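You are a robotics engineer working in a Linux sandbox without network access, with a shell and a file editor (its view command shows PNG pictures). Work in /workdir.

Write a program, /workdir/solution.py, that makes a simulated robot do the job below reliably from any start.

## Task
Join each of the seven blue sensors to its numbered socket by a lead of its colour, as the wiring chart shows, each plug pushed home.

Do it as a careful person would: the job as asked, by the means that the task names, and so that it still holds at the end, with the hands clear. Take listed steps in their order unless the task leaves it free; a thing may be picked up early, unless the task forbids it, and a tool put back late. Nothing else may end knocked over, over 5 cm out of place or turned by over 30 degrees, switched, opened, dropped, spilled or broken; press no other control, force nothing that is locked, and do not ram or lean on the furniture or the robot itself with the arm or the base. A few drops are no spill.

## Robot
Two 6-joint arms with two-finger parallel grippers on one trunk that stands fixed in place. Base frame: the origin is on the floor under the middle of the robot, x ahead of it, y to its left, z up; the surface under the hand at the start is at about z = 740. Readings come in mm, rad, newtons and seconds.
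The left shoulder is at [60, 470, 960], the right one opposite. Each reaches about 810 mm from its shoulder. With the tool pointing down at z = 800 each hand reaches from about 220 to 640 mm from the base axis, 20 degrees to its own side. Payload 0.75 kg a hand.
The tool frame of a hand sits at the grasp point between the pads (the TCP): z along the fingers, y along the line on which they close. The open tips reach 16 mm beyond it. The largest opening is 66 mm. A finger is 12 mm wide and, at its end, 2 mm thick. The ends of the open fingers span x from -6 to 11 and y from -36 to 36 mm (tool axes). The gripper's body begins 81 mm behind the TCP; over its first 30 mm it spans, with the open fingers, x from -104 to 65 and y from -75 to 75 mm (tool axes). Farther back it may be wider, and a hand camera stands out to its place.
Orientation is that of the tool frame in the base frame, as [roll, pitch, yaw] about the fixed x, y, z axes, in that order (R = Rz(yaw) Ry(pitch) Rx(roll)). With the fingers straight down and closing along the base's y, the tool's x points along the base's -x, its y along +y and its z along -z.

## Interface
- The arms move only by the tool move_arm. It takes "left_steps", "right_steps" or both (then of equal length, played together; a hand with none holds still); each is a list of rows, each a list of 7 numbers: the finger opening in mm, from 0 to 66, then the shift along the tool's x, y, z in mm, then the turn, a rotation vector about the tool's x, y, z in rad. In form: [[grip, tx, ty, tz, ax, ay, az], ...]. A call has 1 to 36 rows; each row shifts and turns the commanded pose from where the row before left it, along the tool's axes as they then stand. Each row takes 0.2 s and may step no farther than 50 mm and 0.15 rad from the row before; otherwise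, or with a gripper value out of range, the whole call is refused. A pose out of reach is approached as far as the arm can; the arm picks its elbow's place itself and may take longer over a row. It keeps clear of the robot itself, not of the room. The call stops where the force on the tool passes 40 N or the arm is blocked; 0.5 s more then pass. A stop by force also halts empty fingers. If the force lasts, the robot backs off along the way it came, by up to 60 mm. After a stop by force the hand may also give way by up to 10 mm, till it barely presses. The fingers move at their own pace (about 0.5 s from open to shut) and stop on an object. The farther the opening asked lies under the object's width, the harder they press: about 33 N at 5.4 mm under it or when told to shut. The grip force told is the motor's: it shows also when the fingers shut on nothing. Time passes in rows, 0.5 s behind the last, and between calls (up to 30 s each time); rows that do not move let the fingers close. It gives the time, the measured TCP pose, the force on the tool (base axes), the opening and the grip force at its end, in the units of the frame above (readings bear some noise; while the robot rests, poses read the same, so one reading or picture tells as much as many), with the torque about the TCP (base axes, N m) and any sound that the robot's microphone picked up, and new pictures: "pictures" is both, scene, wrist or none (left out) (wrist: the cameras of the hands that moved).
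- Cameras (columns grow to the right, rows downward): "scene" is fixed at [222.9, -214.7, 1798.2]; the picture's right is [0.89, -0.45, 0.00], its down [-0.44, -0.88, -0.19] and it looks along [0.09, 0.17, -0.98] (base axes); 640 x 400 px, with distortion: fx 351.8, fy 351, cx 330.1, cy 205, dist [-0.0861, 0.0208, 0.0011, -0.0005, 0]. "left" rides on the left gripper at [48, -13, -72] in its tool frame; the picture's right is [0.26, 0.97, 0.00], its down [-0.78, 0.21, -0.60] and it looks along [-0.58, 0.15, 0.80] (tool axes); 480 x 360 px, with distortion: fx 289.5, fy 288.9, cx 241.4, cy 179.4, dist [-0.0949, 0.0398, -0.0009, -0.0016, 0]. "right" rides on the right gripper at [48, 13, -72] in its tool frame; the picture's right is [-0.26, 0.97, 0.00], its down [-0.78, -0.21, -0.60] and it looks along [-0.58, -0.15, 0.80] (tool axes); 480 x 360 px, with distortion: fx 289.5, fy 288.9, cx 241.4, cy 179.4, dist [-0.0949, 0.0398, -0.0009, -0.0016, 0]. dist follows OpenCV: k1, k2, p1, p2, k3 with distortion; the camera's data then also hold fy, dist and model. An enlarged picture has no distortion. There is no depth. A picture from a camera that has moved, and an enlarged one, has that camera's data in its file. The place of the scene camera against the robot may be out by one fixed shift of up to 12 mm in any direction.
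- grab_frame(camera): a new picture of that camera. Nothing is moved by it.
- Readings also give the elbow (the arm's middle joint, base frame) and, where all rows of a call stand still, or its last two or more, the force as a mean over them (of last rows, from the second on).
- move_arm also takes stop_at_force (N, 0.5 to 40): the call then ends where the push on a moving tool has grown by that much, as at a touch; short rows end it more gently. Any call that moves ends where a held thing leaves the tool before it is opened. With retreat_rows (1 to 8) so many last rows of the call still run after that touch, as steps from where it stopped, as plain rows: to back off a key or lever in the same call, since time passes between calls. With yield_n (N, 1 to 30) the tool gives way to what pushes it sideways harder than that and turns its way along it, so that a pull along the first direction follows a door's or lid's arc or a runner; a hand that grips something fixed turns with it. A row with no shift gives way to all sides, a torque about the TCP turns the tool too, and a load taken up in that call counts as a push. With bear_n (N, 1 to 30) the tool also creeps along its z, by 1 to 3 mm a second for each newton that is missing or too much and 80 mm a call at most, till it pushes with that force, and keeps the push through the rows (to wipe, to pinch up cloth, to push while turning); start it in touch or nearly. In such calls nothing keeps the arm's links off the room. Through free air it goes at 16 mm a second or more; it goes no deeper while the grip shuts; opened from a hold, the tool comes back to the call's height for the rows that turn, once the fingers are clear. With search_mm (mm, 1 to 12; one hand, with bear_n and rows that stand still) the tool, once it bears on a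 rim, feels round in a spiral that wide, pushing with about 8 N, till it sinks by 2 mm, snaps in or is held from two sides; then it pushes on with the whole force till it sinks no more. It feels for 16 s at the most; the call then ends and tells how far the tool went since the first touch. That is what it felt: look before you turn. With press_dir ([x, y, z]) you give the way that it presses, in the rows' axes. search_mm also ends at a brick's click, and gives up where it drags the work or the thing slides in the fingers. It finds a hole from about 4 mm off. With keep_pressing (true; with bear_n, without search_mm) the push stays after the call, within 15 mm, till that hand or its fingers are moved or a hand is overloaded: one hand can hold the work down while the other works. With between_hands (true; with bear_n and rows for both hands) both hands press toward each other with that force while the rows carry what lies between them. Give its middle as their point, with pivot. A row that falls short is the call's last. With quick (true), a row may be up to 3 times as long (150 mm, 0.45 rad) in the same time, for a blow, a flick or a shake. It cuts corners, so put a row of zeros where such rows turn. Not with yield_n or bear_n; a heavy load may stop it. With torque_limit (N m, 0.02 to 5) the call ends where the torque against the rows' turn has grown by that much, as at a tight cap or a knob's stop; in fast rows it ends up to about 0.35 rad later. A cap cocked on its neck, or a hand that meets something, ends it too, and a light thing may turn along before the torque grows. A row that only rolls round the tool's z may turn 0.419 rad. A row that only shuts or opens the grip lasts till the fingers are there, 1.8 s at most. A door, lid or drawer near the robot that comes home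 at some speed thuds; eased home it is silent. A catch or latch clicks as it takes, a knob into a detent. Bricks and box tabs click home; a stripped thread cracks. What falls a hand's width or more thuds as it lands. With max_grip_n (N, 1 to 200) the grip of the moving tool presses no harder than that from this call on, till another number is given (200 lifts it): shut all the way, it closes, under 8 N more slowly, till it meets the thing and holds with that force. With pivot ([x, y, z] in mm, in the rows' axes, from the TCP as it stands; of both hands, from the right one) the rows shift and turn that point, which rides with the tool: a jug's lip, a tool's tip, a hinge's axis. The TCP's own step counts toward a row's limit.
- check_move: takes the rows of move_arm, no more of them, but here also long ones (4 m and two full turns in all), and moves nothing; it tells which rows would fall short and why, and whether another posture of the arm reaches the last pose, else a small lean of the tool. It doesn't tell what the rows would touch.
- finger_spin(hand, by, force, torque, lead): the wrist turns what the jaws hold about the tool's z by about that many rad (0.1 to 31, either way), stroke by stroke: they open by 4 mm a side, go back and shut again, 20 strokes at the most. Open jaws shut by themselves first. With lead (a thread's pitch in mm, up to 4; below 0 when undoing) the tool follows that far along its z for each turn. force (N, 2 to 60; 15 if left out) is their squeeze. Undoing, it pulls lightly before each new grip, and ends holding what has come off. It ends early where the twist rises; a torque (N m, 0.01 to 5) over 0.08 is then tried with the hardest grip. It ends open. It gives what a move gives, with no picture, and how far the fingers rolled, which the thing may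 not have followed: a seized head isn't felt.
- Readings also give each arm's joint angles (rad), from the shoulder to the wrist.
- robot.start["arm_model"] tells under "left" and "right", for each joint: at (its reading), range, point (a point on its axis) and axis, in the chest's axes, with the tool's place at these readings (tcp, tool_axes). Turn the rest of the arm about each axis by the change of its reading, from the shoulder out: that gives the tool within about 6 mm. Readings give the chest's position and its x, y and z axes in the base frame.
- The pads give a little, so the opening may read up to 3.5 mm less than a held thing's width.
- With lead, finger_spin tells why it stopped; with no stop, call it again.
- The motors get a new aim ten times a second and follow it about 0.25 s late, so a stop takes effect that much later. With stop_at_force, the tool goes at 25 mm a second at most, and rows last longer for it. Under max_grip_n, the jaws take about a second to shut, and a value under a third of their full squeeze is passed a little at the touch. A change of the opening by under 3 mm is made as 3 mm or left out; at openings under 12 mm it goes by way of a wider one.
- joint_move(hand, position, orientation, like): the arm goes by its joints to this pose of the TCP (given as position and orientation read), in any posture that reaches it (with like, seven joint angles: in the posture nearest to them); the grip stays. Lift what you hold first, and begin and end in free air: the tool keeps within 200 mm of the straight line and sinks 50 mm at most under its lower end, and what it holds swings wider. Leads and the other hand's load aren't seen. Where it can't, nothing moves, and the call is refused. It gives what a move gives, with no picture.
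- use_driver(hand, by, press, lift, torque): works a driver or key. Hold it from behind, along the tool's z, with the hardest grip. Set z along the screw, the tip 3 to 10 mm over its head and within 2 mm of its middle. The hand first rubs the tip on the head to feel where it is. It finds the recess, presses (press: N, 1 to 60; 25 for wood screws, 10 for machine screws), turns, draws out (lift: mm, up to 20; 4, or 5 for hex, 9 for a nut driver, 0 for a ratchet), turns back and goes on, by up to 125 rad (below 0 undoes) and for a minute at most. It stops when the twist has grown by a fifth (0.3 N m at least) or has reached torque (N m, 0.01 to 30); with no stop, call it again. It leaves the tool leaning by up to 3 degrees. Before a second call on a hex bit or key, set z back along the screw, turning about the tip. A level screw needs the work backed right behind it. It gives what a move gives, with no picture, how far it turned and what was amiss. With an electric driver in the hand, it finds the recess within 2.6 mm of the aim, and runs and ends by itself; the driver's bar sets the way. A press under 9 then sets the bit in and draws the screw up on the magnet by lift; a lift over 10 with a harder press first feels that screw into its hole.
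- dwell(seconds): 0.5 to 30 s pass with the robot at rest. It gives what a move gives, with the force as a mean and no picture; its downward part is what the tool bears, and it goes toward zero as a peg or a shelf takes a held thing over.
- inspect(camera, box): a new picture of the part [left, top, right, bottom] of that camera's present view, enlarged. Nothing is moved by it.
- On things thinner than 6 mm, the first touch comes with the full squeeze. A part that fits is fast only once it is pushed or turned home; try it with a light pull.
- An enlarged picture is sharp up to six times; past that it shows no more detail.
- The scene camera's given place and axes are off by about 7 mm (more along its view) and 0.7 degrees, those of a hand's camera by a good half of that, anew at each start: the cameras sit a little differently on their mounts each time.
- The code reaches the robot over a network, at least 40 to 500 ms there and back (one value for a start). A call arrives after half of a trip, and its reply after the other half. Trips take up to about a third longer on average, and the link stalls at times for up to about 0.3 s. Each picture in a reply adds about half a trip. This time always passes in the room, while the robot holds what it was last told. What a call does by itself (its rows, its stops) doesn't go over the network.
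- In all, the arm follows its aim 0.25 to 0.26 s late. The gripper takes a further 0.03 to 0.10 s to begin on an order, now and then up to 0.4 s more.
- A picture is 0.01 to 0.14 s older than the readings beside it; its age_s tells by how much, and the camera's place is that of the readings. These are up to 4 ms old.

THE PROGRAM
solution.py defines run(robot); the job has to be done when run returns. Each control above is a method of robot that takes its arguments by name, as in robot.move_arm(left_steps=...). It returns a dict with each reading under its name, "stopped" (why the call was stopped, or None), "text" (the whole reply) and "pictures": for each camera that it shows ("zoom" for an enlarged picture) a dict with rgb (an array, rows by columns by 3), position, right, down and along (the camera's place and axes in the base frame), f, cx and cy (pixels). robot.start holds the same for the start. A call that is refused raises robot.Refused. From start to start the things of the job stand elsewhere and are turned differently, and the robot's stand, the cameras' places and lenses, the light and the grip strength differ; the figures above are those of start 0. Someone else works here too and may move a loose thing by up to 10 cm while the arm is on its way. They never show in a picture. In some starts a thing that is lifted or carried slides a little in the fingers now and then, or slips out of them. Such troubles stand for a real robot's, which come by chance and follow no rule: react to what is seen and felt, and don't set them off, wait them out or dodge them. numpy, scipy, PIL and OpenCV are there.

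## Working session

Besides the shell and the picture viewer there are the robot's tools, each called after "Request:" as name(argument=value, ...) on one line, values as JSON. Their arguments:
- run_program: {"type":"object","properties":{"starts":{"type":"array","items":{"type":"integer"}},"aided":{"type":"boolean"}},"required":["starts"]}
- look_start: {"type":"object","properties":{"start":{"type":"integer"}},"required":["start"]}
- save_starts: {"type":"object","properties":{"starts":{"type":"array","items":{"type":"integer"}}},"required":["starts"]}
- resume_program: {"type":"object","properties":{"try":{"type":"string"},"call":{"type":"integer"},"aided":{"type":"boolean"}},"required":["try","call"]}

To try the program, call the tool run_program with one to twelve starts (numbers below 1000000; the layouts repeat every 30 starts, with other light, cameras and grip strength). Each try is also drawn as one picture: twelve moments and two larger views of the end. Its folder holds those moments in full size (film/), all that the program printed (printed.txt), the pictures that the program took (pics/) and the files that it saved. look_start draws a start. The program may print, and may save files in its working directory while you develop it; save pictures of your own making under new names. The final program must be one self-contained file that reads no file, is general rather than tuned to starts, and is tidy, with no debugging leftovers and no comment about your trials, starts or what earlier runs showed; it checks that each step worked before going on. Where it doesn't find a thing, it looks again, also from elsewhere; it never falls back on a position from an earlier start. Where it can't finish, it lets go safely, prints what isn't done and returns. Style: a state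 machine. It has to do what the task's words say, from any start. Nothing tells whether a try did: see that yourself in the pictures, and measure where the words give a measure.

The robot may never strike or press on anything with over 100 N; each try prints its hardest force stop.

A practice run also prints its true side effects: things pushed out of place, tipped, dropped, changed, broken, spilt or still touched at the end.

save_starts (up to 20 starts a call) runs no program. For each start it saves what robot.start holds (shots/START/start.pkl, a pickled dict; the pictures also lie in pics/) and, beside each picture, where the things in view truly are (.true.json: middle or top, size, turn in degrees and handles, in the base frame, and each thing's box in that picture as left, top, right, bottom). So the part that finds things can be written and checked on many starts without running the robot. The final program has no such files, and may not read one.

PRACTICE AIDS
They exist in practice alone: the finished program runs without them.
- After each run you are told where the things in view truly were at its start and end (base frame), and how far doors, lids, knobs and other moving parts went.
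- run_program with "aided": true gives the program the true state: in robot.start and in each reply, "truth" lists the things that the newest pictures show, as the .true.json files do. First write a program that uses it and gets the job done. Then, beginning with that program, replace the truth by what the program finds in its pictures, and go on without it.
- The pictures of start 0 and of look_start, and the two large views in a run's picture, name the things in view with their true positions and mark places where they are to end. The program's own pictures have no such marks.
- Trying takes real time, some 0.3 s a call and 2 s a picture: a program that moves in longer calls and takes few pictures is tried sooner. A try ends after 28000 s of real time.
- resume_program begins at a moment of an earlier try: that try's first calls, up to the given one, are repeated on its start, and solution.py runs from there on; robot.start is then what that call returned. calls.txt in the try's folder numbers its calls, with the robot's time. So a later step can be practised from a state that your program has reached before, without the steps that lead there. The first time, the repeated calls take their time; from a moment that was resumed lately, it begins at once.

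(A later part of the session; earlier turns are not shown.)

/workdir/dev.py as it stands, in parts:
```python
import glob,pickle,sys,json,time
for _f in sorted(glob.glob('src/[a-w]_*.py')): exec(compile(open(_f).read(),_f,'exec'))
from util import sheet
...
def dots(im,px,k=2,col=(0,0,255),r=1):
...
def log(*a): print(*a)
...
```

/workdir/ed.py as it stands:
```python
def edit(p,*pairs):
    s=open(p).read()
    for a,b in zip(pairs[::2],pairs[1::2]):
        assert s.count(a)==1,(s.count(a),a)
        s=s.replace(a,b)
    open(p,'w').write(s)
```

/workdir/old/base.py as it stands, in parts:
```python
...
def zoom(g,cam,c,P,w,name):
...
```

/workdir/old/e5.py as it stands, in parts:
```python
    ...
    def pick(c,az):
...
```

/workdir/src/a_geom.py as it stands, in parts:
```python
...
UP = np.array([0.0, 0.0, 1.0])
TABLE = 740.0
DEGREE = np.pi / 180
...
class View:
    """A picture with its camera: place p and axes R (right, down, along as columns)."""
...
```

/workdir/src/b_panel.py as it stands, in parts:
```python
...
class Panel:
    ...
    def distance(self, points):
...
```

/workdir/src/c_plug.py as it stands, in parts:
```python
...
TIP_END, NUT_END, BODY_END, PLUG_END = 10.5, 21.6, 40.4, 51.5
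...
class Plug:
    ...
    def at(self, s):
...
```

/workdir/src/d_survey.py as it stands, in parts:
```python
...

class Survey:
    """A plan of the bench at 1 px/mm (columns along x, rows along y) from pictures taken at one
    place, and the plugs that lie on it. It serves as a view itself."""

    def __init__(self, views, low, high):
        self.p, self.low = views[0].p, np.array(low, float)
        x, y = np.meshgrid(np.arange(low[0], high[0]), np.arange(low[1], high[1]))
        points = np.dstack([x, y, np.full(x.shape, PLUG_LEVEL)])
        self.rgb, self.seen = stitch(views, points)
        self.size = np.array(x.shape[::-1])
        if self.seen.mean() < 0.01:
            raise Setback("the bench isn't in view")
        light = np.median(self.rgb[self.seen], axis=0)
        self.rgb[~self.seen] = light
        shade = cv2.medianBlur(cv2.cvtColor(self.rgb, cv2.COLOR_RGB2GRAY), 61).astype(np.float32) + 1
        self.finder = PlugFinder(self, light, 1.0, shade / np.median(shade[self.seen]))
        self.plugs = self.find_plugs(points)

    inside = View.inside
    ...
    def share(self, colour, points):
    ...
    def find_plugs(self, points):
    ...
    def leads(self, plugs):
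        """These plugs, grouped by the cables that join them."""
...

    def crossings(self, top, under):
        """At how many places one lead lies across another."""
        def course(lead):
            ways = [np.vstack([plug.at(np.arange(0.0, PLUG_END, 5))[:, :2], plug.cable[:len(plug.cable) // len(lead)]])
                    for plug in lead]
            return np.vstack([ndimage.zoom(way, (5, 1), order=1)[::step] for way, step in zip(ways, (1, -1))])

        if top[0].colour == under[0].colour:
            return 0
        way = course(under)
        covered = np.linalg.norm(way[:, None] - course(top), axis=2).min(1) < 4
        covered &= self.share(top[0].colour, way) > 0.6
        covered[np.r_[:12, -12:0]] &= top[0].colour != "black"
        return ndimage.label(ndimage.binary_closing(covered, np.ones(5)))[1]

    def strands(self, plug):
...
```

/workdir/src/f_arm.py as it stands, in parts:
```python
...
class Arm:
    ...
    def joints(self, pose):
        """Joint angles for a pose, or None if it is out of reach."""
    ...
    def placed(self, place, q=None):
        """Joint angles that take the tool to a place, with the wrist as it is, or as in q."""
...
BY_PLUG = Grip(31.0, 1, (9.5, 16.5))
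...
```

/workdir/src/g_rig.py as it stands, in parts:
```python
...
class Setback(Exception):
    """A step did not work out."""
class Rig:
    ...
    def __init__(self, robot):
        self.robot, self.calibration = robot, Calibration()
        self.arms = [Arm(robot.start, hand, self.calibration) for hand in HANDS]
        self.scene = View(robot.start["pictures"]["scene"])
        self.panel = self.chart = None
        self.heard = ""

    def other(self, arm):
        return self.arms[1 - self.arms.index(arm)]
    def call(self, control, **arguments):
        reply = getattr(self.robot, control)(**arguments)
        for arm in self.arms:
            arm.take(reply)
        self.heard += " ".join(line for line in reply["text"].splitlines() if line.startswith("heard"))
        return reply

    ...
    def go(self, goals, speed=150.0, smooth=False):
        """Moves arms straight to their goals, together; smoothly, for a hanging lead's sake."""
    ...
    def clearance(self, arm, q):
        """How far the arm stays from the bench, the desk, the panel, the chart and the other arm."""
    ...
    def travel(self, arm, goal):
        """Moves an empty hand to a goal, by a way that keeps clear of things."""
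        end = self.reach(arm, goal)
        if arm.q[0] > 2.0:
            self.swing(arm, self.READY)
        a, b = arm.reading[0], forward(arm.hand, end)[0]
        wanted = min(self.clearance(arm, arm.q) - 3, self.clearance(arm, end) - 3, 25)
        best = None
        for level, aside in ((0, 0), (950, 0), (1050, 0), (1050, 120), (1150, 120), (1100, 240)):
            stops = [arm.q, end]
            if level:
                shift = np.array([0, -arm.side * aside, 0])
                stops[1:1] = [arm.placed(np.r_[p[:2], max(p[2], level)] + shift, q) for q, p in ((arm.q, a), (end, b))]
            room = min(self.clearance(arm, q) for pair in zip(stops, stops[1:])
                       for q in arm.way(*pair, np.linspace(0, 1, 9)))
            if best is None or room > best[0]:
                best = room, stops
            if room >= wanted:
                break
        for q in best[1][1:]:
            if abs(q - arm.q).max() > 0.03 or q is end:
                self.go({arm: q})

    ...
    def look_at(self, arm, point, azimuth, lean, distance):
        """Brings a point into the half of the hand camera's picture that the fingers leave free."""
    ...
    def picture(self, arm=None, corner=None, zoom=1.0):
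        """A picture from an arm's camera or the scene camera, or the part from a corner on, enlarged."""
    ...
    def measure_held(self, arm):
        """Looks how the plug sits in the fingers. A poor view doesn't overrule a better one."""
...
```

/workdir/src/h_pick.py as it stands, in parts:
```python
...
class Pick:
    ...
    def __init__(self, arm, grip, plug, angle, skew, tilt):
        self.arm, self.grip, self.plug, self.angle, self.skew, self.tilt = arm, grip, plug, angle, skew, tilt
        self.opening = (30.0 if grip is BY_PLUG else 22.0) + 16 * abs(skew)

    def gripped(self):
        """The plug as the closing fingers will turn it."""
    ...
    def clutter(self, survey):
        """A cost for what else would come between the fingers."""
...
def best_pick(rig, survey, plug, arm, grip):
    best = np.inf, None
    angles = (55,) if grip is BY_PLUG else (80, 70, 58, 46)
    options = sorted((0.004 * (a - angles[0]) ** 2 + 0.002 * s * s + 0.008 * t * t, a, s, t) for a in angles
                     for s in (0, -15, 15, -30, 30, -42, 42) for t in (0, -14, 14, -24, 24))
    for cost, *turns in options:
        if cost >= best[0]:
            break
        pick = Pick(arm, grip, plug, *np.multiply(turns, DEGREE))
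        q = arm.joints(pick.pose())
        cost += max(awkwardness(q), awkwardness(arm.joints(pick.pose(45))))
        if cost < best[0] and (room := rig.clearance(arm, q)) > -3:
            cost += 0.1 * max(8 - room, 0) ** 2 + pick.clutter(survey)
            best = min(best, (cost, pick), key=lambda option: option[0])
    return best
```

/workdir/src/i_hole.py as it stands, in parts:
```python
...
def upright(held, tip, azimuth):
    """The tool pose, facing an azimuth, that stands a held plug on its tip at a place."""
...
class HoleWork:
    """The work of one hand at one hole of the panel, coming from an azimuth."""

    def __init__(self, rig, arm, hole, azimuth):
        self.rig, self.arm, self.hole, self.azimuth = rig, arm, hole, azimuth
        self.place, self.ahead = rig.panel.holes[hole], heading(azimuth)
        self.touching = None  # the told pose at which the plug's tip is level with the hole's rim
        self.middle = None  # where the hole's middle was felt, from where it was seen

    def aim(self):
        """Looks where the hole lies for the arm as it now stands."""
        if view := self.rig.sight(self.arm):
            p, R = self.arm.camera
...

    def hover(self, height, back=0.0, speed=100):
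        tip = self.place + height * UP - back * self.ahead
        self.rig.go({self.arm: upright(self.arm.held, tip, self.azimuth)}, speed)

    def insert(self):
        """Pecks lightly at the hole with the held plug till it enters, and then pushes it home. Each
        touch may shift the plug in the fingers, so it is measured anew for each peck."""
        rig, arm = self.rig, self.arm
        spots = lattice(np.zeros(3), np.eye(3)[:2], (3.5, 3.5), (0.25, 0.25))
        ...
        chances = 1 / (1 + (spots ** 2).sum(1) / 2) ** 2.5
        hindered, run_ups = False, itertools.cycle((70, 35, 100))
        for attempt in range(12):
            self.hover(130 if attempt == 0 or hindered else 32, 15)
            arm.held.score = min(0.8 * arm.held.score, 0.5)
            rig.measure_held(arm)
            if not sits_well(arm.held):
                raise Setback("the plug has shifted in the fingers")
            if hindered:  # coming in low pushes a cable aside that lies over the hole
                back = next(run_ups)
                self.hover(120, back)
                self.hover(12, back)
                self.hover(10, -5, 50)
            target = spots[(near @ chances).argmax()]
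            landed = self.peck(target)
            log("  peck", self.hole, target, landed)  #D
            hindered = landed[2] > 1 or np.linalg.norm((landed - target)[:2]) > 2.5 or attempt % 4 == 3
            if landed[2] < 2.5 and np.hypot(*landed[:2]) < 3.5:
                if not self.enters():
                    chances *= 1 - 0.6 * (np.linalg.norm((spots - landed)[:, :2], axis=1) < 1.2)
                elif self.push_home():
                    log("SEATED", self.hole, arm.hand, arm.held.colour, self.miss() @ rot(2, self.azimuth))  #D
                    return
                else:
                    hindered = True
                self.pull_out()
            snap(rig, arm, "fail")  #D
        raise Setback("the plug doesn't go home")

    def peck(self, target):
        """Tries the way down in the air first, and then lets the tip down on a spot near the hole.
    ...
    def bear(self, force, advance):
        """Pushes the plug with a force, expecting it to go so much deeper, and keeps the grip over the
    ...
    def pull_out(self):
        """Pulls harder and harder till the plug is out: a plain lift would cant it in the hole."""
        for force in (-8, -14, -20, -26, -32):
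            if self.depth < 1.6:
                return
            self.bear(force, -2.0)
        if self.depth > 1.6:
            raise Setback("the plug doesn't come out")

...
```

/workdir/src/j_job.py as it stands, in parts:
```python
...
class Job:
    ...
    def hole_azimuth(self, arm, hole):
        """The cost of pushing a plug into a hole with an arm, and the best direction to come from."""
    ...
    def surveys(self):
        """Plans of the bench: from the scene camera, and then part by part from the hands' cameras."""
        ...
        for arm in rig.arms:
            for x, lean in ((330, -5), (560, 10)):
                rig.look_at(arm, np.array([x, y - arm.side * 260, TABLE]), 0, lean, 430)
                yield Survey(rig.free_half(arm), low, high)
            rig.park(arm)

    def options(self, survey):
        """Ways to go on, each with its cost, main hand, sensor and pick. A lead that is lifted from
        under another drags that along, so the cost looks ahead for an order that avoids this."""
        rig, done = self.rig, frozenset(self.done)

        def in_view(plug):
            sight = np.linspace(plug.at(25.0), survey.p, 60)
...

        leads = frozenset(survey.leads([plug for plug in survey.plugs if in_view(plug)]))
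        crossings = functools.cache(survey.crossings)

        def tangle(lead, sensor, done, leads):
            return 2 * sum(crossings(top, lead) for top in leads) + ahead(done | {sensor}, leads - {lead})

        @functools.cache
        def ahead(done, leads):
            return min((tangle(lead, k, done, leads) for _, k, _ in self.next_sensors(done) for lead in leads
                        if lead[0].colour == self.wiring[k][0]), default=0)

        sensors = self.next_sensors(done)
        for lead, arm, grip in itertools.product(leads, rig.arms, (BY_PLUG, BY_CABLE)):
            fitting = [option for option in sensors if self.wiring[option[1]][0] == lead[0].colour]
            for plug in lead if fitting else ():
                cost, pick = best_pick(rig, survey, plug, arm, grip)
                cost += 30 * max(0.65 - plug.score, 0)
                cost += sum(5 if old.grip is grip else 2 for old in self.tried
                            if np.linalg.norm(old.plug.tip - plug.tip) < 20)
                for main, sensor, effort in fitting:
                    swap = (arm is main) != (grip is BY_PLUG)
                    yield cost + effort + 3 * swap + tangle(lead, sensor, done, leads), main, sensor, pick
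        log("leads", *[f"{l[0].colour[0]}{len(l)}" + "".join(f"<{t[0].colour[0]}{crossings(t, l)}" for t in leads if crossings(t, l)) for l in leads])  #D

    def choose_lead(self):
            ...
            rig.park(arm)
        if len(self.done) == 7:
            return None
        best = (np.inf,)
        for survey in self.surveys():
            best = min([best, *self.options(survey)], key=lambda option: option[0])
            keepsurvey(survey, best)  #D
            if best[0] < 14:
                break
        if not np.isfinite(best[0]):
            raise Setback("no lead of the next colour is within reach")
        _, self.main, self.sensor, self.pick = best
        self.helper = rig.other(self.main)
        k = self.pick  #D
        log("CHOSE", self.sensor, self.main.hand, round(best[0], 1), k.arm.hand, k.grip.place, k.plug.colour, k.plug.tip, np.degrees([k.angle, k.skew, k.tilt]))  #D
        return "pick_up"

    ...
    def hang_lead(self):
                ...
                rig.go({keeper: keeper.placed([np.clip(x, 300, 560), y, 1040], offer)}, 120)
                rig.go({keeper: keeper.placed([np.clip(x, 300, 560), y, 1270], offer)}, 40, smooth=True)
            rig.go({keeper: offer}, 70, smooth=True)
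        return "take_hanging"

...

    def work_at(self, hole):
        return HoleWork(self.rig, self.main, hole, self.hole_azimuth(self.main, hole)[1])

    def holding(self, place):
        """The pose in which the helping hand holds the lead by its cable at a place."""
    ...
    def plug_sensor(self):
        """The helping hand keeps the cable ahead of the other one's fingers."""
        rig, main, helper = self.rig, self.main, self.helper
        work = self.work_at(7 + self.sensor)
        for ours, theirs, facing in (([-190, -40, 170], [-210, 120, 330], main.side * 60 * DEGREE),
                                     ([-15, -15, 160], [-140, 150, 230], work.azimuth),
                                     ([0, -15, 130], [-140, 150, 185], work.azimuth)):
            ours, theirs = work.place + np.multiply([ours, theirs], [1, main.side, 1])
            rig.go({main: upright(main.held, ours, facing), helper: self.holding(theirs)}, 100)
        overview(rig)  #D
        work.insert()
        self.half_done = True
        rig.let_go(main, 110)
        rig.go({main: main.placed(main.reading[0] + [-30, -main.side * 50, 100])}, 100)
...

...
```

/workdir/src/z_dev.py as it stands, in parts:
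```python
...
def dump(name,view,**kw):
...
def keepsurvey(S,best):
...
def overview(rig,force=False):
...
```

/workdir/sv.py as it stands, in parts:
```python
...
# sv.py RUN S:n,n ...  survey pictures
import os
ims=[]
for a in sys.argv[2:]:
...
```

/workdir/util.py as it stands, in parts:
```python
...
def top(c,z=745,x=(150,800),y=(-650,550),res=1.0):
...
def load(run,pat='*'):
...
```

```bash
cd /workdir && cat >> dev.py <<'E'
def loadck(f):
    class Up(pickle.Unpickler):
        def persistent_load(s,k): return None if k in('SPY','NONE') else globals()[k]
    return Up(open(f,'rb')).load()[0]
def rsurvey(d,i):
    ck=sorted(glob.glob(d+'/c*_choose_lead.ck'))[i]; job=loadck(ck); n=int(ck.split('/')[-1][1:5]); vs=[]; last=None
    for f in sorted(glob.glob(d+'/pics/*_zoom.json'),key=lambda f:int(f.split('/')[-1].split('_')[0])):
        k=int(f.split('/')[-1].split('_')[0])
        if k<=n: continue
        if last and k>last+1: break
        last=k; j=json.load(open(f)); j['rgb']=cv2.imread(f[:-4]+'png')[:,:,::-1].copy(); v=View(j); v.p,v.R=job.rig.scene.p,job.rig.scene.R; vs.append(v)
    y=job.rig.panel.p[1]; return job,Survey(vs,np.array([170,y-540]),np.array([750,y+540]))
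E
cat runs/048_start97/pics/007_zoom.json | cut -c1-400; cat > t33.py <<'E'
from dev import *
import gc
for a in sys.argv[1:]:
    r,s,i=a.split(':'); job,S=rsurvey(f'runs/{r}_start{s}',int(i)); P=job.rig.panel
    pl=[p for p in S.plugs if min(P.distance(l:=np.linspace(p.at(25.),S.p,60)).min(),job.rig.chart.distance(l).min())>3]
    print(a,14-2*len(job.done),' '.join(f'{p.colour[0]}{round(100*p.score)}' for p in sorted(pl,key=lambda p:(p.colour,-p.score)))); gc.collect()
E
T="048:97:0 048:97:2 048:97:4 048:89:4 048:89:5 048:86:0 048:87:0 047:78:0 047:82:0 048:92:4"; time python3 t33.py $T
```

```text
{"position": [220.0, -308.3, 1777.6], "right": [0.8969, -0.4423, 0.0], "down": [-0.4177, -0.847, -0.3287], "along": [0.1454, 0.2948, -0.9444], "f": 1079.5, "cx": 187.9, "cy": 161.5, "age_s": 0.052}
048:97:0 14 b76 b75 b75 b74 o84 o83 o82 o81 y89 y89 y87 y84 y82 y78 y41
048:97:2 10 b57 b53 b45 y67 y58 y49 y48 y47 y46
048:97:4 6 b59 b54 b53 b51 b51 b49 b47 b45 b41 o59 o44
048:89:4 6 b39
048:89:5 4 y37
048:86:0 14 b80 b78 b76 b76 o86 o81 o81 o80 y88 y87 y86 y85 y85 y83
048:87:0 14 b45 b34 o90 o84 o83 o82 y86 y84 y78 y71 y57 y41
047:78:0 14 y89 y89
047:82:0 14 b80 y83 y82
048:92:4 6 b56 b48 b45 b43 b42 y43 y37 y37 y36
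real	2m32.037s
user	2m24.880s
sys	0m4.823s
```

```bash
cd /workdir && d=runs/048_start97; ls $d/c*choose* | tr '\n' ' '; ls $d/pics/*.png | sed 's/.*\///; s/.png//; s/_zoom//' | tr '\n' ' ' | cut -c1-700; echo; sed -n '225,240p' $d/calls.txt | cut -c1-100
```

```text
runs/048_start97/c0039_choose_lead.ck runs/048_start97/c0139_choose_lead.ck runs/048_start97/c0237_choose_lead.ck runs/048_start97/c0347_choose_lead.ck runs/048_start97/c0450_choose_lead.ck runs/048_start97/c0479_choose_lead.ck runs/048_start97/c0506_choose_lead.ck 000_left 000_right 000_scene 006_scene 007 011_left 013_left 016_left 018_left 021_left 028_right 031_right 033_right 036_right 038_right 042_scene 043 044 045 046 047 048 049 050 051 052 053 055 056 057 061 078 087 089 091 093 103 105 107_right 111_right 112 129 131 133 135 140 147 149_right 152_right 153 164 168 169 170 171 172 173 174 175 179 190 197 199 201 203 211 213 215_right 219_right 220 236 238 240 242 246 253 255_right 258_right 259 271 274 275 276 277 278 279 280 281 285 303 305 308 310 312 314 316 321 327 329 331_right 334_right 335 351 353 355 357 363 370 372_right 375_right 376 388 391 392 393 394 395 396 397 398 401 421 423 425 427 429 433 439 441 443_right 446_right 447 463 

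225 401.8 s grab_frame
226 402.4 s inspect
227 405.3 s move_arm
228 406.4 s move_arm
229 407.5 s move_arm
230 408.6 s move_arm
231 409.8 s move_arm
232 410.9 s move_arm
233 412.0 s move_arm
234 413.1 s move_arm
235 415.0 s move_arm
236 417.0 s move_arm
237 417.2 s inspect
238 422.1 s move_arm
239 425.1 s joint_move
240 425.3 s inspect
```

```bash
cd /workdir && python3 - <<'E'
s=open('dev.py').read()
a=s.index('def rsurvey'); s=s[:a]+'''def rsurvey(d,i):
    job=loadck(sorted(glob.glob(d+'/c*_choose_lead.ck'))[i]); groups=[[]]; last=-9
    for f in sorted(glob.glob(d+'/pics/*_zoom.json'),key=lambda f:int(f.split('/')[-1].split('_')[0])):
        k=int(f.split('/')[-1].split('_')[0]); j=json.load(open(f))
        if j['position'][2]>1600 and abs(j['f']/job.rig.scene.f[0]-3)<.05:
            if k>last+1: groups.append([])
            last=k; j['file']=f[:-4]+'png'; groups[-1].append(j)
    vs=[]
    for j in [g for g in groups if len(g)>=5][i]:
        j['rgb']=cv2.imread(j['file'])[:,:,::-1].copy(); v=View(j); v.p,v.R=job.rig.scene.p,job.rig.scene.R; vs.append(v)
    y=job.rig.panel.p[1]; return job,Survey(vs,np.array([170,y-540]),np.array([750,y+540]))
'''
open('dev.py','w').write(s)
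E
cp -r src old/src048b 2>/dev/null
T="048:97:0 048:97:2 048:97:4 048:89:4 048:89:5 048:86:0 048:87:0 047:78:0 047:82:0 048:92:4"; (python3 t33.py $T > o_old.txt &) ; sleep 5
python3 - <<'E'
from ed import edit
edit('src/d_survey.py','''        shade = cv2.medianBlur(cv2.cvtColor(self.rgb, cv2.COLOR_RGB2GRAY), 61).astype(np.float32) + 1
''','''        shade = ndimage.percentile_filter(cv2.cvtColor(self.rgb, cv2.COLOR_RGB2GRAY)[::4, ::4], 75, 21)
        shade = cv2.resize(shade.astype(np.float32) + 1, self.size.tolist())
''','''        self.plugs = self.find_plugs(points)
''','''        maps, disc = self.finder.maps, cv2.getStructuringElement(cv2.MORPH_ELLIPSE, (5, 5))
        maps["black"] = cv2.morphologyEx(maps["black"], cv2.MORPH_CLOSE, disc)  # fills in highlights
        self.plugs = self.find_plugs(points)
''')
E
python3 t33.py $T > o_new.txt; sleep 3; cat o_old.txt o_new.txt
```

```text
Traceback (most recent call last):
  File "/workdir/t33.py", line 4, in <module>
    r,s,i=a.split(':'); job,S=rsurvey(f'runs/{r}_start{s}',int(i)); P=job.rig.panel
                              ~~~~~~~^^^^^^^^^^^^^^^^^^^^^^^^^^^^^
  File "/workdir/dev.py", line 47, in rsurvey
    for j in [g for g in groups if len(g)>=5][i]:
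             ~~~~~~~~~~~~~~~~~~~~~~~~~~~~~~~~^^^
IndexError: list index out of range
Traceback (most recent call last):
  File "/workdir/t33.py", line 4, in <module>
    r,s,i=a.split(':'); job,S=rsurvey(f'runs/{r}_start{s}',int(i)); P=job.rig.panel
                              ~~~~~~~^^^^^^^^^^^^^^^^^^^^^^^^^^^^^
  File "/workdir/dev.py", line 47, in rsurvey
    for j in [g for g in groups if len(g)>=5][i]:
             ~~~~~~~~~~~~~~~~~~~~~~~~~~~~~~~~^^^
IndexError: list index out of range
```

```bash
cd /workdir && python3 - <<'E'
import glob,json
for f in sorted(glob.glob('runs/048_start97/pics/*_zoom.json'))[:30]:
    j=json.load(open(f)); print(f[-13:-10],round(j['position'][2]),j['f'],end='; ')
E
cat runs/048_start97/pics/000_scene.json | cut -c1-300
```

```text
007 1778 1079.5; 043 1778 1148.2; 044 1778 1119.4; 045 1778 1118.2; 046 1778 2395.3; 047 1778 2391.4; 048 1778 2332.3; 049 1778 1167.7; 050 1778 1177.0; 051 1778 1171.5; 052 1778 1152.6; 053 1778 1136.5; 055 1778 1111.7; 056 1778 1121.7; 057 1778 1098.1; 061 882 512.2; 078 909 429.2; 087 1047 514.2; 089 1047 514.2; 091 1045 680.0; 093 1045 680.0; 103 1778 819.5; 105 959 436.0; 112 832 432.0; 129 1006 649.0; 131 1006 649.0; 133 1008 577.3; 135 1008 577.5; 140 982 418.8; 147 944 418.8; {"position": [220.0, -308.3, 1777.6], "right": [0.8969, -0.4423, 0.0], "down": [-0.4177, -0.847, -0.3287], "along": [0.1454, 0.2948, -0.9444], "f": 402.4, "cx": 330.1, "cy": 205.0, "fy": 401.5, "dist": [-0.0861, 0.0208, 0.0011, -0.0005, 0], "model": "radial", "age_s": 0.028}
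```

```bash
cd /workdir && python3 - <<'E'
from ed import edit
edit('dev.py',"""abs(j['f']/job.rig.scene.f[0]-3)<.05:
            if k>last+1: groups.append([])""","""2.6<j['f']/job.rig.scene.f[0]<3.1:
            if k>last+2: groups.append([])""","for _f in sorted(glob.glob('src/[a-w]_*.py'))","import os\nfor _f in sorted(glob.glob(os.environ.get('SRC','src')+'/[a-w]_*.py'))")
E
T="048:97:0 048:97:2 048:97:4 048:89:4 048:89:5 048:86:0 048:87:0 047:78:0 047:82:0 048:92:4"; (SRC=old/src048 python3 t33.py $T > o_old.txt &) ; python3 t33.py $T > o_new.txt; sleep 8; cat o_old.txt o_new.txt
```

```text
048:97:0 14 b77 b76 b75 b75 o84 o83 o83 o82 y89 y89 y87 y84 y83 y78 y41
048:97:2 10 b76 o85 o83 o83 o52 y89 y87 y65 y42 y37
048:97:4 6 y36
048:89:4 6 b46 y87 y86 y77 y76
048:89:5 4 b46 y77 y75
048:86:0 14 b80 b78 b76 b76 o86 o81 o81 o80 y88 y87 y86 y85 y85 y83
048:87:0 14 b44 b33 o89 o84 o82 o82 y86 y83 y77 y71 y57 y41
047:78:0 14 b73 b71 b71 b70 o85 o82 o79 o77 y88 y88 y87 y86 y83 y82
047:82:0 14 b80 b78 b75 b69 o80 o80 o80 o73 y89 y84 y84 y81 y80 y80
048:92:4 6 b68 b67 y90 y88 y87 y85 y36
048:97:0 14 b88 b86 b85 b84 b36 o91 o87 o86 o84 y91 y91 y89 y89 y87 y84 y41
048:97:2 10 b88 b75 b73 o87 o87 o86 o56 y90 y90 y65 y43 y37
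048:97:4 6 b75 b73 o40 o38 y38
048:89:4 6 b70 b47 y87 y86 y84 y83
048:89:5 4 b69 b44 y84 y83
048:86:0 14 b88 b88 b87 b86 b42 b39 o90 o89 o89 o88 y92 y92 y90 y90 y89 y88
048:87:0 14 b86 b85 b79 b75 b45 b39 o91 o87 o86 o84 y86 y85 y83 y75 y64 y59
047:78:0 14 b88 b87 b86 b85 o90 o89 o88 o88 y90 y89 y88 y88 y87 y87
047:82:0 14 b88 b87 b85 b85 o87 o86 o85 o80 y89 y89 y87 y86 y86 y85
048:92:4 6 b86 b86 y94 y91 y88 y86 y40
```

```bash
cd /workdir && python3 - <<'E'
from ed import edit
edit('src/d_survey.py','''    def crossings(self, top, under):
        """At how many places one lead lies across another."""
        def course(lead):
            ways = [np.vstack([plug.at(np.arange(0.0, PLUG_END, 5))[:, :2], plug.cable[:len(plug.cable) // len(lead)]])
                    for plug in lead]
            return np.vstack([ndimage.zoom(way, (5, 1), order=1)[::step] for way, step in zip(ways, (1, -1))])

        if top[0].colour == under[0].colour:
            return 0
        way = course(under)
        covered = np.linalg.norm(way[:, None] - course(top), axis=2).min(1) < 4
        covered &= self.share(top[0].colour, way) > 0.6
        covered[np.r_[:12, -12:0]] &= top[0].colour != "black"
        return ndimage.label(ndimage.binary_closing(covered, np.ones(5)))[1]
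''','''    def drag(self, lead, other):
        """How hard lifting a lead would drag at another: 0 if they lie apart, else 1 and 2 more for
        each place where the other lies across it."""
        if other is lead:
            return 0
        way, colour = course(lead), other[0].colour
        apart = np.linalg.norm(way[:, None] - course(other), axis=2).min(1)
        covered = (apart < 4) & (self.share(colour, way) > 0.6) & (colour != lead[0].colour)
        covered[np.r_[:12, -12:0]] &= colour != "black"
        return int(apart.min() < 8) + 2 * ndimage.label(ndimage.binary_closing(covered, np.ones(5)))[1]
''','''class Survey:''','''def course(lead):
    """Points 1 mm apart along a lead, which is given by one of its plugs or by both."""
    ways = [np.vstack([plug.at(np.arange(0.0, PLUG_END, 5))[:, :2], plug.cable[:len(plug.cable) // len(lead)]])
            for plug in lead]
    return np.vstack([ndimage.zoom(way, (5, 1), order=1)[::step] for way, step in zip(ways, (1, -1))])


class Survey:''')
edit('src/h_pick.py','''16 * abs(skew)
''','''16 * abs(skew)
        self.cost, self.entangled = 0.0, False
''','''    best = np.inf, None
    angles''','''    """The cheapest way for an arm to take a lead with a grip at this plug, or None."""
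    best, least = None, np.inf
    angles''','''        if cost >= best[0]:
            break''','''        if cost >= least:
            break''','''        if cost < best[0] and (room := rig.clearance(arm, q)) > -3:
            cost += 0.1 * max(8 - room, 0) ** 2 + pick.clutter(survey)
            best = min(best, (cost, pick), key=lambda option: option[0])
    return best''','''        if cost < least and (room := rig.clearance(arm, q)) > -3:
            pick.cost = cost + 0.1 * max(8 - room, 0) ** 2 + pick.clutter(survey)
            if pick.cost < least:
                best, least = pick, pick.cost
    return best''')
edit('src/j_job.py','''            for x, lean in ((330, -5), (560, 10)):
                rig.look_at(arm, np.array([x, y - arm.side * 260, TABLE]), 0, lean, 430)''','''            for x, lean in ((290, -10), (390, 0), (490, 5), (590, 10)):
                rig.look_at(arm, np.array([x, y - arm.side * 260, TABLE]), 0, lean, 430)''',
'''        """Ways to go on, each with its cost, main hand, sensor and pick. A lead that is lifted from
        under another drags that along, so the cost looks ahead for an order that avoids this."""
        rig, done = self.rig, frozenset(self.done)
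''','''        """Ways to go on, each with its cost, main hand, sensor and pick. A lead that is lifted from
        under another drags that along, which is worst near the bench's front edge; so the cost looks
        ahead for an order that avoids this."""
        rig, done = self.rig, frozenset(self.done)
''','''        crossings = functools.cache(survey.crossings)

        def tangle(lead, sensor, done, leads):
            return 2 * sum(crossings(top, lead) for top in leads) + ahead(done | {sensor}, leads - {lead})
''','''
        @functools.cache
        def drag(lead, other):
            return survey.drag(lead, other) * (3 if course(other)[:, 0].mean() < self.row[0] - 60 else 1)

        def tangle(lead, sensor, done, leads):
            return sum(drag(lead, other) for other in leads) + ahead(done | {sensor}, leads - {lead})
''','''                cost, pick = best_pick(rig, survey, plug, arm, grip)
                cost += 30 * max(0.65 - plug.score, 0)
                cost += sum(5 if old.grip is grip else 2 for old in self.tried
                            if np.linalg.norm(old.plug.tip - plug.tip) < 20)
                for main, sensor, effort in fitting:
                    swap = (arm is main) != (grip is BY_PLUG)
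                    yield cost + effort + 3 * swap + tangle(lead, sensor, done, leads), main, sensor, pick
        log("leads", *[f"{l[0].colour[0]}{len(l)}" + "".join(f"<{t[0].colour[0]}{crossings(t, l)}" for t in leads if crossings(t, l)) for l in leads])  #D
''','''                if not (pick := best_pick(rig, survey, plug, arm, grip)):
                    continue
                pick.cost += 30 * max(0.65 - plug.score, 0)
                pick.cost += sum(5 if old.grip is grip else 2 for old in self.tried
                                 if np.linalg.norm(old.plug.tip - plug.tip) < 20)
                if any(drag(lead, other) for other in leads):
                    pick.entangled = arm.side * (course(lead)[:, 1].mean() - self.row[1]) < 0
                    pick.cost += 4 * (not pick.entangled)
                for main, sensor, effort in fitting:
                    swap = (arm is main) != (grip is BY_PLUG)
                    yield pick.cost + effort + 3 * swap + tangle(lead, sensor, done, leads), main, sensor, pick
        log("leads", *[f"{l[0].colour[0]}{len(l)}" + "".join(f"<{t[0].colour[0]}{drag(l, t)}" for t in leads if drag(l, t)) for l in leads])  #D
''','''        best = (np.inf,)
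        for survey in self.surveys():
            best = min([best, *self.options(survey)], key=lambda option: option[0])
            keepsurvey(survey, best)  #D
            if best[0] < 14:
                break
        if not np.isfinite(best[0]):
            raise Setback("no lead of the next colour is within reach")
''','''        best = None
        for survey in self.surveys():
            found = min(self.options(survey), key=lambda option: option[0], default=None)
            if found and np.isfinite(found[0]) and (not best or found[3].cost < best[3].cost - 3):
                best = found
            keepsurvey(survey, best or (np.inf,))  #D
            if best and best[3].cost < 16:
                break
        if not best:
            raise Setback("no lead of the next colour is within reach")
''','''round(best[0], 1), k.arm.hand,''','''round(best[0], 1), round(k.cost, 1), "E" * k.entangled, k.arm.hand,''',
'''        rig.measure_held(arm)
        self.keeper = arm
        return "hang_lead"

    @property
    def front(self):
        """The x of the place in front of the panel where leads pass from hand to hand."""
        row = self.rig.panel.holes[3, 0]
        return np.clip(280, row - 105, row - 80)
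''','''        rig.measure_held(arm)
        self.keeper = arm
        return "draw_out" if pick.entangled else "hang_lead"

    def draw_out(self):
        """Draws a lead low over the bench, away from the panel and the front edge, so that what it
        drags along ends on the open bench."""
        arm = self.keeper
        x, y = arm.reading[0][0], self.row[1] - arm.side * 360
        behind = np.clip(x, self.row[0] + 70, 560)
        self.rig.go({arm: arm.placed([(x + behind) / 2, y, 900])}, 80)
        self.rig.go({arm: arm.placed([behind, y, 950])}, 80)
        return "hang_lead"

    @property
    def row(self):
        """The middle of the row of sockets."""
        return self.rig.panel.holes[3]

    @property
    def front(self):
        """The x of the place in front of the panel where leads pass from hand to hand."""
        return np.clip(280, self.row[0] - 105, self.row[0] - 80)
''','''y, 1270], offer)}, 40, smooth=True)
''','''y, 1270], offer)}, 40, smooth=True)
                if self.pick.entangled: dump("t", rig.picture())  #D
''','''    def work_at(self, hole):
        return HoleWork(self.rig, self.main, hole, self.hole_azimuth(self.main, hole)[1])
''','''    def work_at(self, hole, escort=lambda back: {}):
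        return HoleWork(self.rig, self.main, hole, self.hole_azimuth(self.main, hole)[1], escort)
''','''        rig, main, helper = self.rig, self.main, self.helper
        work = self.work_at(7 + self.sensor)
        for ours, theirs, facing in (([-190, -40, 170], [-210, 120, 330], main.side * 60 * DEGREE),
                                     ([-15, -15, 160], [-140, 150, 230], work.azimuth),
                                     ([0, -15, 130], [-140, 150, 185], work.azimuth)):
            ours, theirs = work.place + np.multiply([ours, theirs], [1, main.side, 1])
            rig.go({main: upright(main.held, ours, facing), helper: self.holding(theirs)}, 100)
        overview(rig)  #D
''','''        rig, main, helper = self.rig, self.main, self.helper

        def near(x, y, z):
            return rig.panel.holes[7 + self.sensor] + [x, main.side * y, z]

        work = self.work_at(7 + self.sensor, lambda back: {helper: self.holding(near(-140, 150 - 0.4 * back, 180))})
        for ours, facing, theirs in ((near(-190, -50, 180), main.side * 60 * DEGREE, near(-210, 120, 330)),
                                     (near(-25, -120, 180), work.azimuth, near(-140, 100, 240))):
            rig.go({main: upright(main.held, ours, facing), helper: self.holding(theirs)}, 100)
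        overview(rig)  #D
''','''        if len(self.done) == 7:
            return None
''','''        if len(self.done) == 7:
            if rig.pops:
                print("Not done for sure: a plug was heard to come out again")
            return None
''')
edit('src/i_hole.py','''    """The work of one hand at one hole of the panel, coming from an azimuth."""

    def __init__(self, rig, arm, hole, azimuth):
        self.rig, self.arm, self.hole, self.azimuth = rig, arm, hole, azimuth
''','''    """The work of one hand at one hole of the panel, coming from an azimuth. The escort gives the other
    hand's goal for each distance by which the plug is short of the hole."""

    def __init__(self, rig, arm, hole, azimuth, escort):
        self.rig, self.arm, self.hole, self.azimuth, self.escort = rig, arm, hole, azimuth, escort
''','''    def hover(self, height, back=0.0, speed=100):
        tip = self.place + height * UP - back * self.ahead
        self.rig.go({self.arm: upright(self.arm.held, tip, self.azimuth)}, speed)
''','''    def over(self, height, back):
        return upright(self.arm.held, self.place + height * UP - back * self.ahead, self.azimuth)

    def hover(self, height, back=0.0, speed=100):
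        self.rig.go({self.arm: self.over(height, back), **self.escort(back)}, speed)

    def run_up(self, back):
        """As much of a low run-up to the hole as there is room for."""
        while back > 20:
            q = self.arm.joints(self.over(14, back))
            if q is not None and self.rig.clearance(self.arm, q) > 4:
                break
            back -= 10
        return back
''','''        """Pecks lightly at the hole with the held plug till it enters, and then pushes it home. Each
        touch may shift the plug in the fingers, so it is measured anew for each peck."""''','''        """Pecks lightly at the hole with the held plug till it enters, and then pushes it home. Each
        touch may shift the plug in the fingers, so it is measured anew for each peck. Finished leads
        lean over the sensors: coming in low pushes them aside, and backing off low frees the hand."""''',
'''        hindered, run_ups = False, itertools.cycle((70, 35, 100))
        for attempt in range(12):
            self.hover(130 if attempt == 0 or hindered else 32, 15)
''','''        hindered = self.hole >= 7
        run_ups = itertools.cycle((130, 70, 100, 35) if hindered else (70, 35, 100))
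        for attempt in range(12):
            back = self.run_up(next(run_ups)) if hindered else 15
            if attempt:
                self.hover(32, 15)
                self.hover(40, min(back, 70))
            if hindered or not attempt:
                self.hover(130, back)
''','''            if hindered:  # coming in low pushes a cable aside that lies over the hole
                back = next(run_ups)
                self.hover(120, back)
                self.hover(12, back)
                self.hover(10, -5, 50)
''','''            if hindered:
                log("  sweep", back)  #D
                self.hover(14, back)
                self.hover(11, -5, 60)
''','''        for force in (-8, -14, -20, -26, -32):
            if self.depth < 1.6:
                return
            self.bear(force, -2.0)
        if self.depth > 1.6:''','''        pops = self.rig.pops
        for force in (-8, -14, -20, -26, -32):
            if self.depth > 1.6:
                self.bear(force, -2.0)
        self.rig.pops = pops
        if self.depth > 1.6:''')
edit('src/g_rig.py','''        self.heard = ""

''','''        self.heard, self.pops = "", 0

''','''        self.heard += " ".join(line for line in reply["text"].splitlines() if line.startswith("heard"))
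''','''        sound = " ".join(line for line in reply["text"].splitlines() if line.startswith("heard"))
        self.heard += sound
        self.pops += "pop" in sound
''')
E
cat > t34.py <<'E'
from dev import *
import gc
for a in sys.argv[1:]:
    r,s,i=a.split(':'); job,S=rsurvey(f'runs/{r}_start{s}',int(i)); print(a,end=' ')
    o=sorted(job.options(S),key=lambda o:o[0])
    for c,m,k,p in o[:4]: print('   ',round(c,1),round(p.cost,1),'E'*p.entangled,m.hand,k,p.arm.hand,p.grip.place,p.plug.colour,p.plug.tip[:2].round())
    gc.collect()
E
(python3 t34.py 048:97:0 048:86:0 > o1.txt &); python3 t34.py 048:87:0 048:92:0 047:81:0; cat o1.txt
```

```text
048:87:0 leads y2<b3 b2 b2<y3 o2<y3 y2 y2<o21 o2Traceback (most recent call last):
  File "/workdir/t34.py", line 6, in <module>
    for c,m,k,p in o[:4]: print('   ',round(c,1),round(p.cost,1),'E'*p.entangled,m.hand,k,p.arm.hand,p.grip.place,p.plug.colour,p.plug.tip[:2].round())
                                                                 ~~~^~~~~~~~~~~~
TypeError: can't multiply sequence by non-int of type 'numpy.bool'
```

```bash
cd /workdir && sed -i "s/'E'\*p.entangled/'E'*int(p.entangled)/" t34.py && sed -i 's/"E" \* k.entangled/"E" * int(k.entangled)/' src/j_job.py; (python3 t34.py 048:97:0 048:86:0 > o1.txt &); python3 t34.py 048:87:0 048:92:0 047:81:0; cat o1.txt
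```

```text
048:87:0 leads b2<y3 y2<o21 o2 y2 y2<b3 b2 o2<y3
    6.0 0.0 E left 3 right 66.0 black [ 438. -193.]
    6.0 0.0 E left 3 right 66.0 black [ 406. -194.]
    6.0 0.0  right 4 left 66.0 orange [490. 284.]
    6.0 0.0  left 3 left 31.0 black [621. 192.]
048:92:0 leads b2 o2<o1<o1 o1<o1<o1 y2 b2 y2 y2 o1<o1<o1
    3.0 0.0 E right 2 left 66.0 orange [512. 141.]
    3.0 0.0 E right 2 left 66.0 orange [375. 129.]
    3.0 0.0 E right 2 left 66.0 orange [417. 130.]
    3.0 0.0  right 1 right 31.0 yellow [ 378. -369.]
047:81:0 leads y2<o9<o3 b2<y1 o1<y9<o1<o1 o2<y3<o3<o1 o1<o3<o1 y2<b1 b2 y2
    16.0 0.0 E left 3 right 66.0 black [ 422. -180.]
    16.0 0.0 E left 3 right 66.0 black [ 383. -175.]
    16.0 0.0 E right 5 right 31.0 black [ 422. -180.]
    16.0 0.0 E left 5 right 66.0 black [ 422. -180.]
048:97:0 leads o2<y27 b2<y3 y2<o3 y2 o2<b3 b2<o3 y2<b3
    9.0 0.0  right 0 right 31.0 yellow [ 558. -287.]
    9.0 0.0  right 1 right 31.0 yellow [ 558. -287.]
    9.0 0.0  left 0 right 66.0 yellow [ 522. -303.]
    9.0 0.0  left 1 right 66.0 yellow [ 522. -303.]
048:86:0 leads y2 y2 y2 b2 b2 o2 o2
    0.0 0.0  left 3 right 66.0 black [ 435. -207.]
    0.0 0.0  left 3 right 66.0 black [ 397. -219.]
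    0.0 0.0  right 4 left 66.0 orange [455. 217.]
    0.0 0.0  right 4 left 66.0 orange [495. 225.]
```

```bash
cd /workdir && cat > t35.py <<'E'
from dev import *
ims=[]
for a in sys.argv[1:]:
    r,s,i=a.split(':'); job,S=rsurvey(f'runs/{r}_start{s}',int(i)); im=cv2.resize(np.clip(S.rgb[:,:,::-1]*(130/np.median(S.rgb)),0,255).astype(np.uint8),None,fx=2,fy=2)
    for l in S.leads(S.plugs): dots(im,course(l)[::6]-S.low,2,(255,0,0))
    ims.append(im.transpose(1,0,2)[::-1,::-1][300:,:1000].copy())
cv2.imwrite('v/a.png',np.hstack(ims)); print('ok')
E
python3 t35.py 048:86:0 048:86:1
```

```text
ok
```

View /workdir/v/a.png

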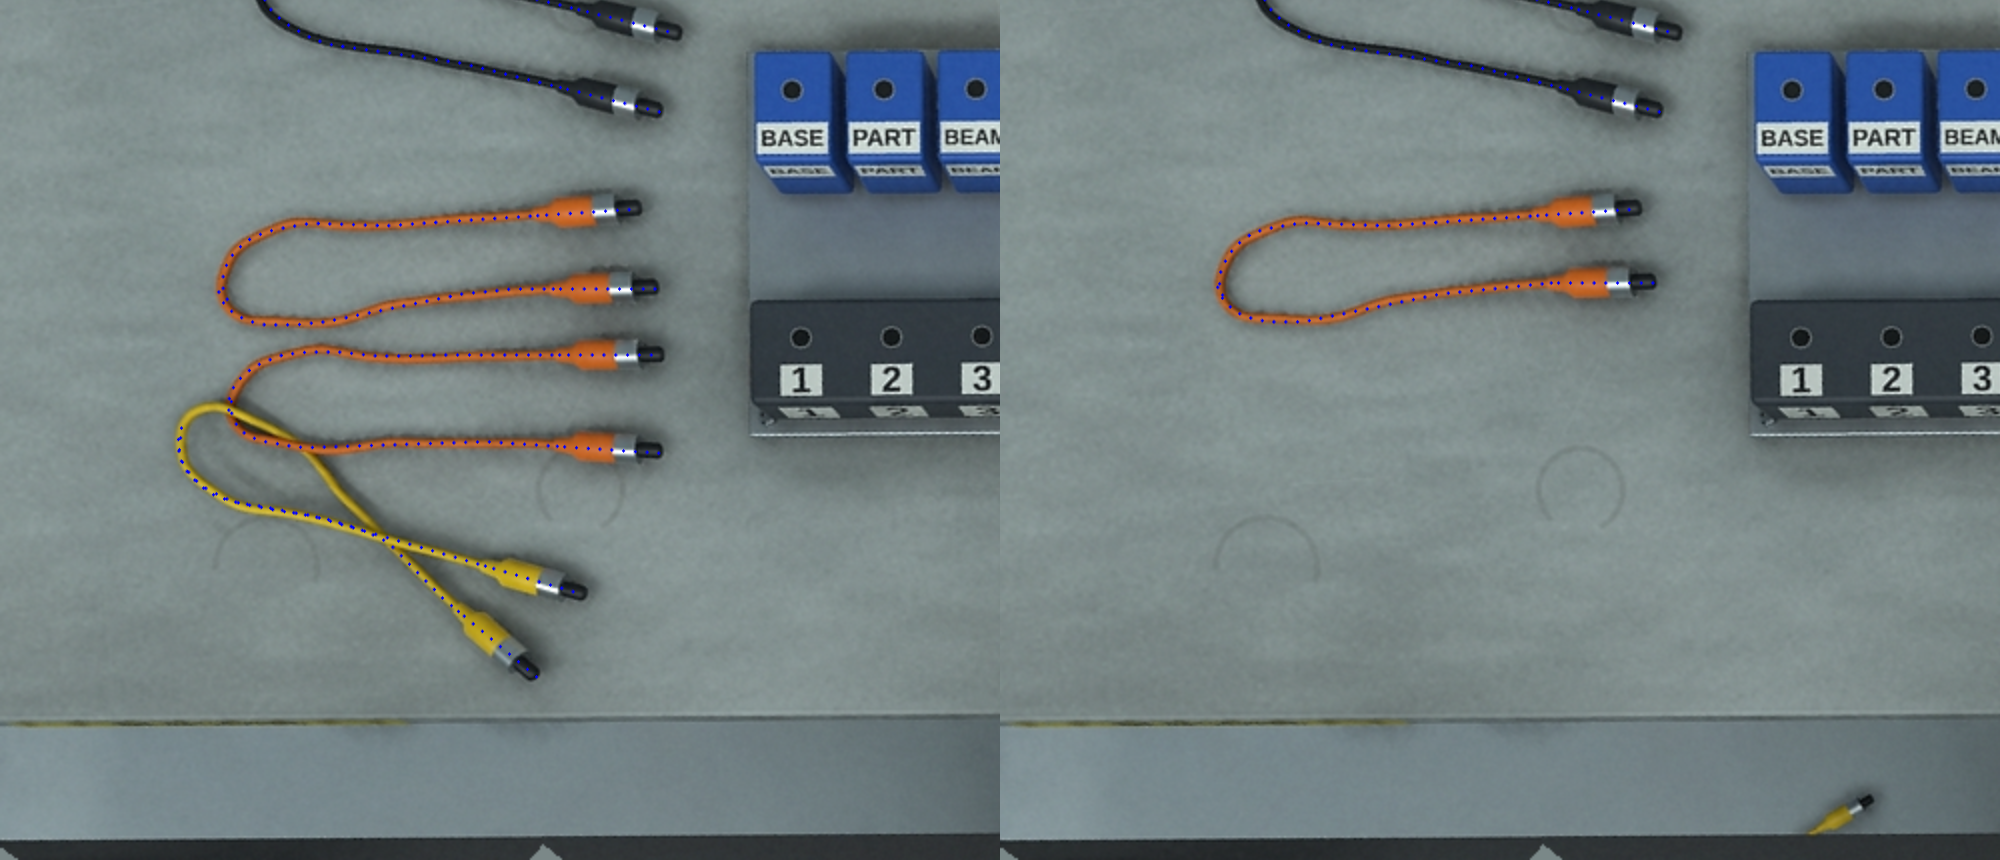

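```bash
cd /workdir && python3 - <<'E'
from ed import edit
edit('src/d_survey.py','''def course(lead):
    """Points 1 mm apart along a lead, which is given by one of its plugs or by both."""
    ways = [np.vstack([plug.at(np.arange(0.0, PLUG_END, 5))[:, :2], plug.cable[:len(plug.cable) // len(lead)]])
            for plug in lead]
    return np.vstack([ndimage.zoom(way, (5, 1), order=1)[::step] for way, step in zip(ways, (1, -1))])
''','''def course(*plugs):
    """Points 1 mm apart along these plugs and the cables traced from them."""
    ways = [np.vstack([plug.at(np.arange(0.0, PLUG_END, 5))[:, :2], plug.cable]) for plug in plugs]
    return np.vstack([ndimage.zoom(way, (5, 1), order=1) for way in ways])
''','''        if other is lead:
            return 0
        way, colour = course(lead), other[0].colour
        apart = np.linalg.norm(way[:, None] - course(other), axis=2).min(1)
        covered = (apart < 4) & (self.share(colour, way) > 0.6) & (colour != lead[0].colour)
        covered[np.r_[:12, -12:0]] &= colour != "black"
        return int(apart.min() < 8) + 2 * ndimage.label(ndimage.binary_closing(covered, np.ones(5)))[1]
''','''        def along(way):
            apart = np.linalg.norm(way[:, None] - course(*other), axis=2).min(1)
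            covered = (apart < 4) & (self.share(colour, way) > 0.6) & (colour != lead[0].colour)
            covered[:12] &= colour != "black"
            return int(apart.min() < 8) + 2 * ndimage.label(ndimage.binary_closing(covered, np.ones(5)))[1]

        colour = other[0].colour
        return 0 if other is lead else max(along(course(plug)) for plug in lead)
''')
edit('src/j_job.py','course(other)[:, 0]','course(*other)[:, 0]','course(lead)[:, 1]','course(*lead)[:, 1]')
E
python3 t34.py 048:86:0 && ./mk 0
```

```text
048:86:0 leads b2 o2<y9 y2 y2<o3 b2 y2 o2
    3.0 0.0  left 3 right 66.0 black [ 435. -207.]
    3.0 0.0  left 3 right 66.0 black [ 397. -219.]
    3.0 0.0  right 4 left 66.0 orange [455. 217.]
    3.0 0.0  right 4 left 66.0 orange [495. 225.]
2036 solution.py
```

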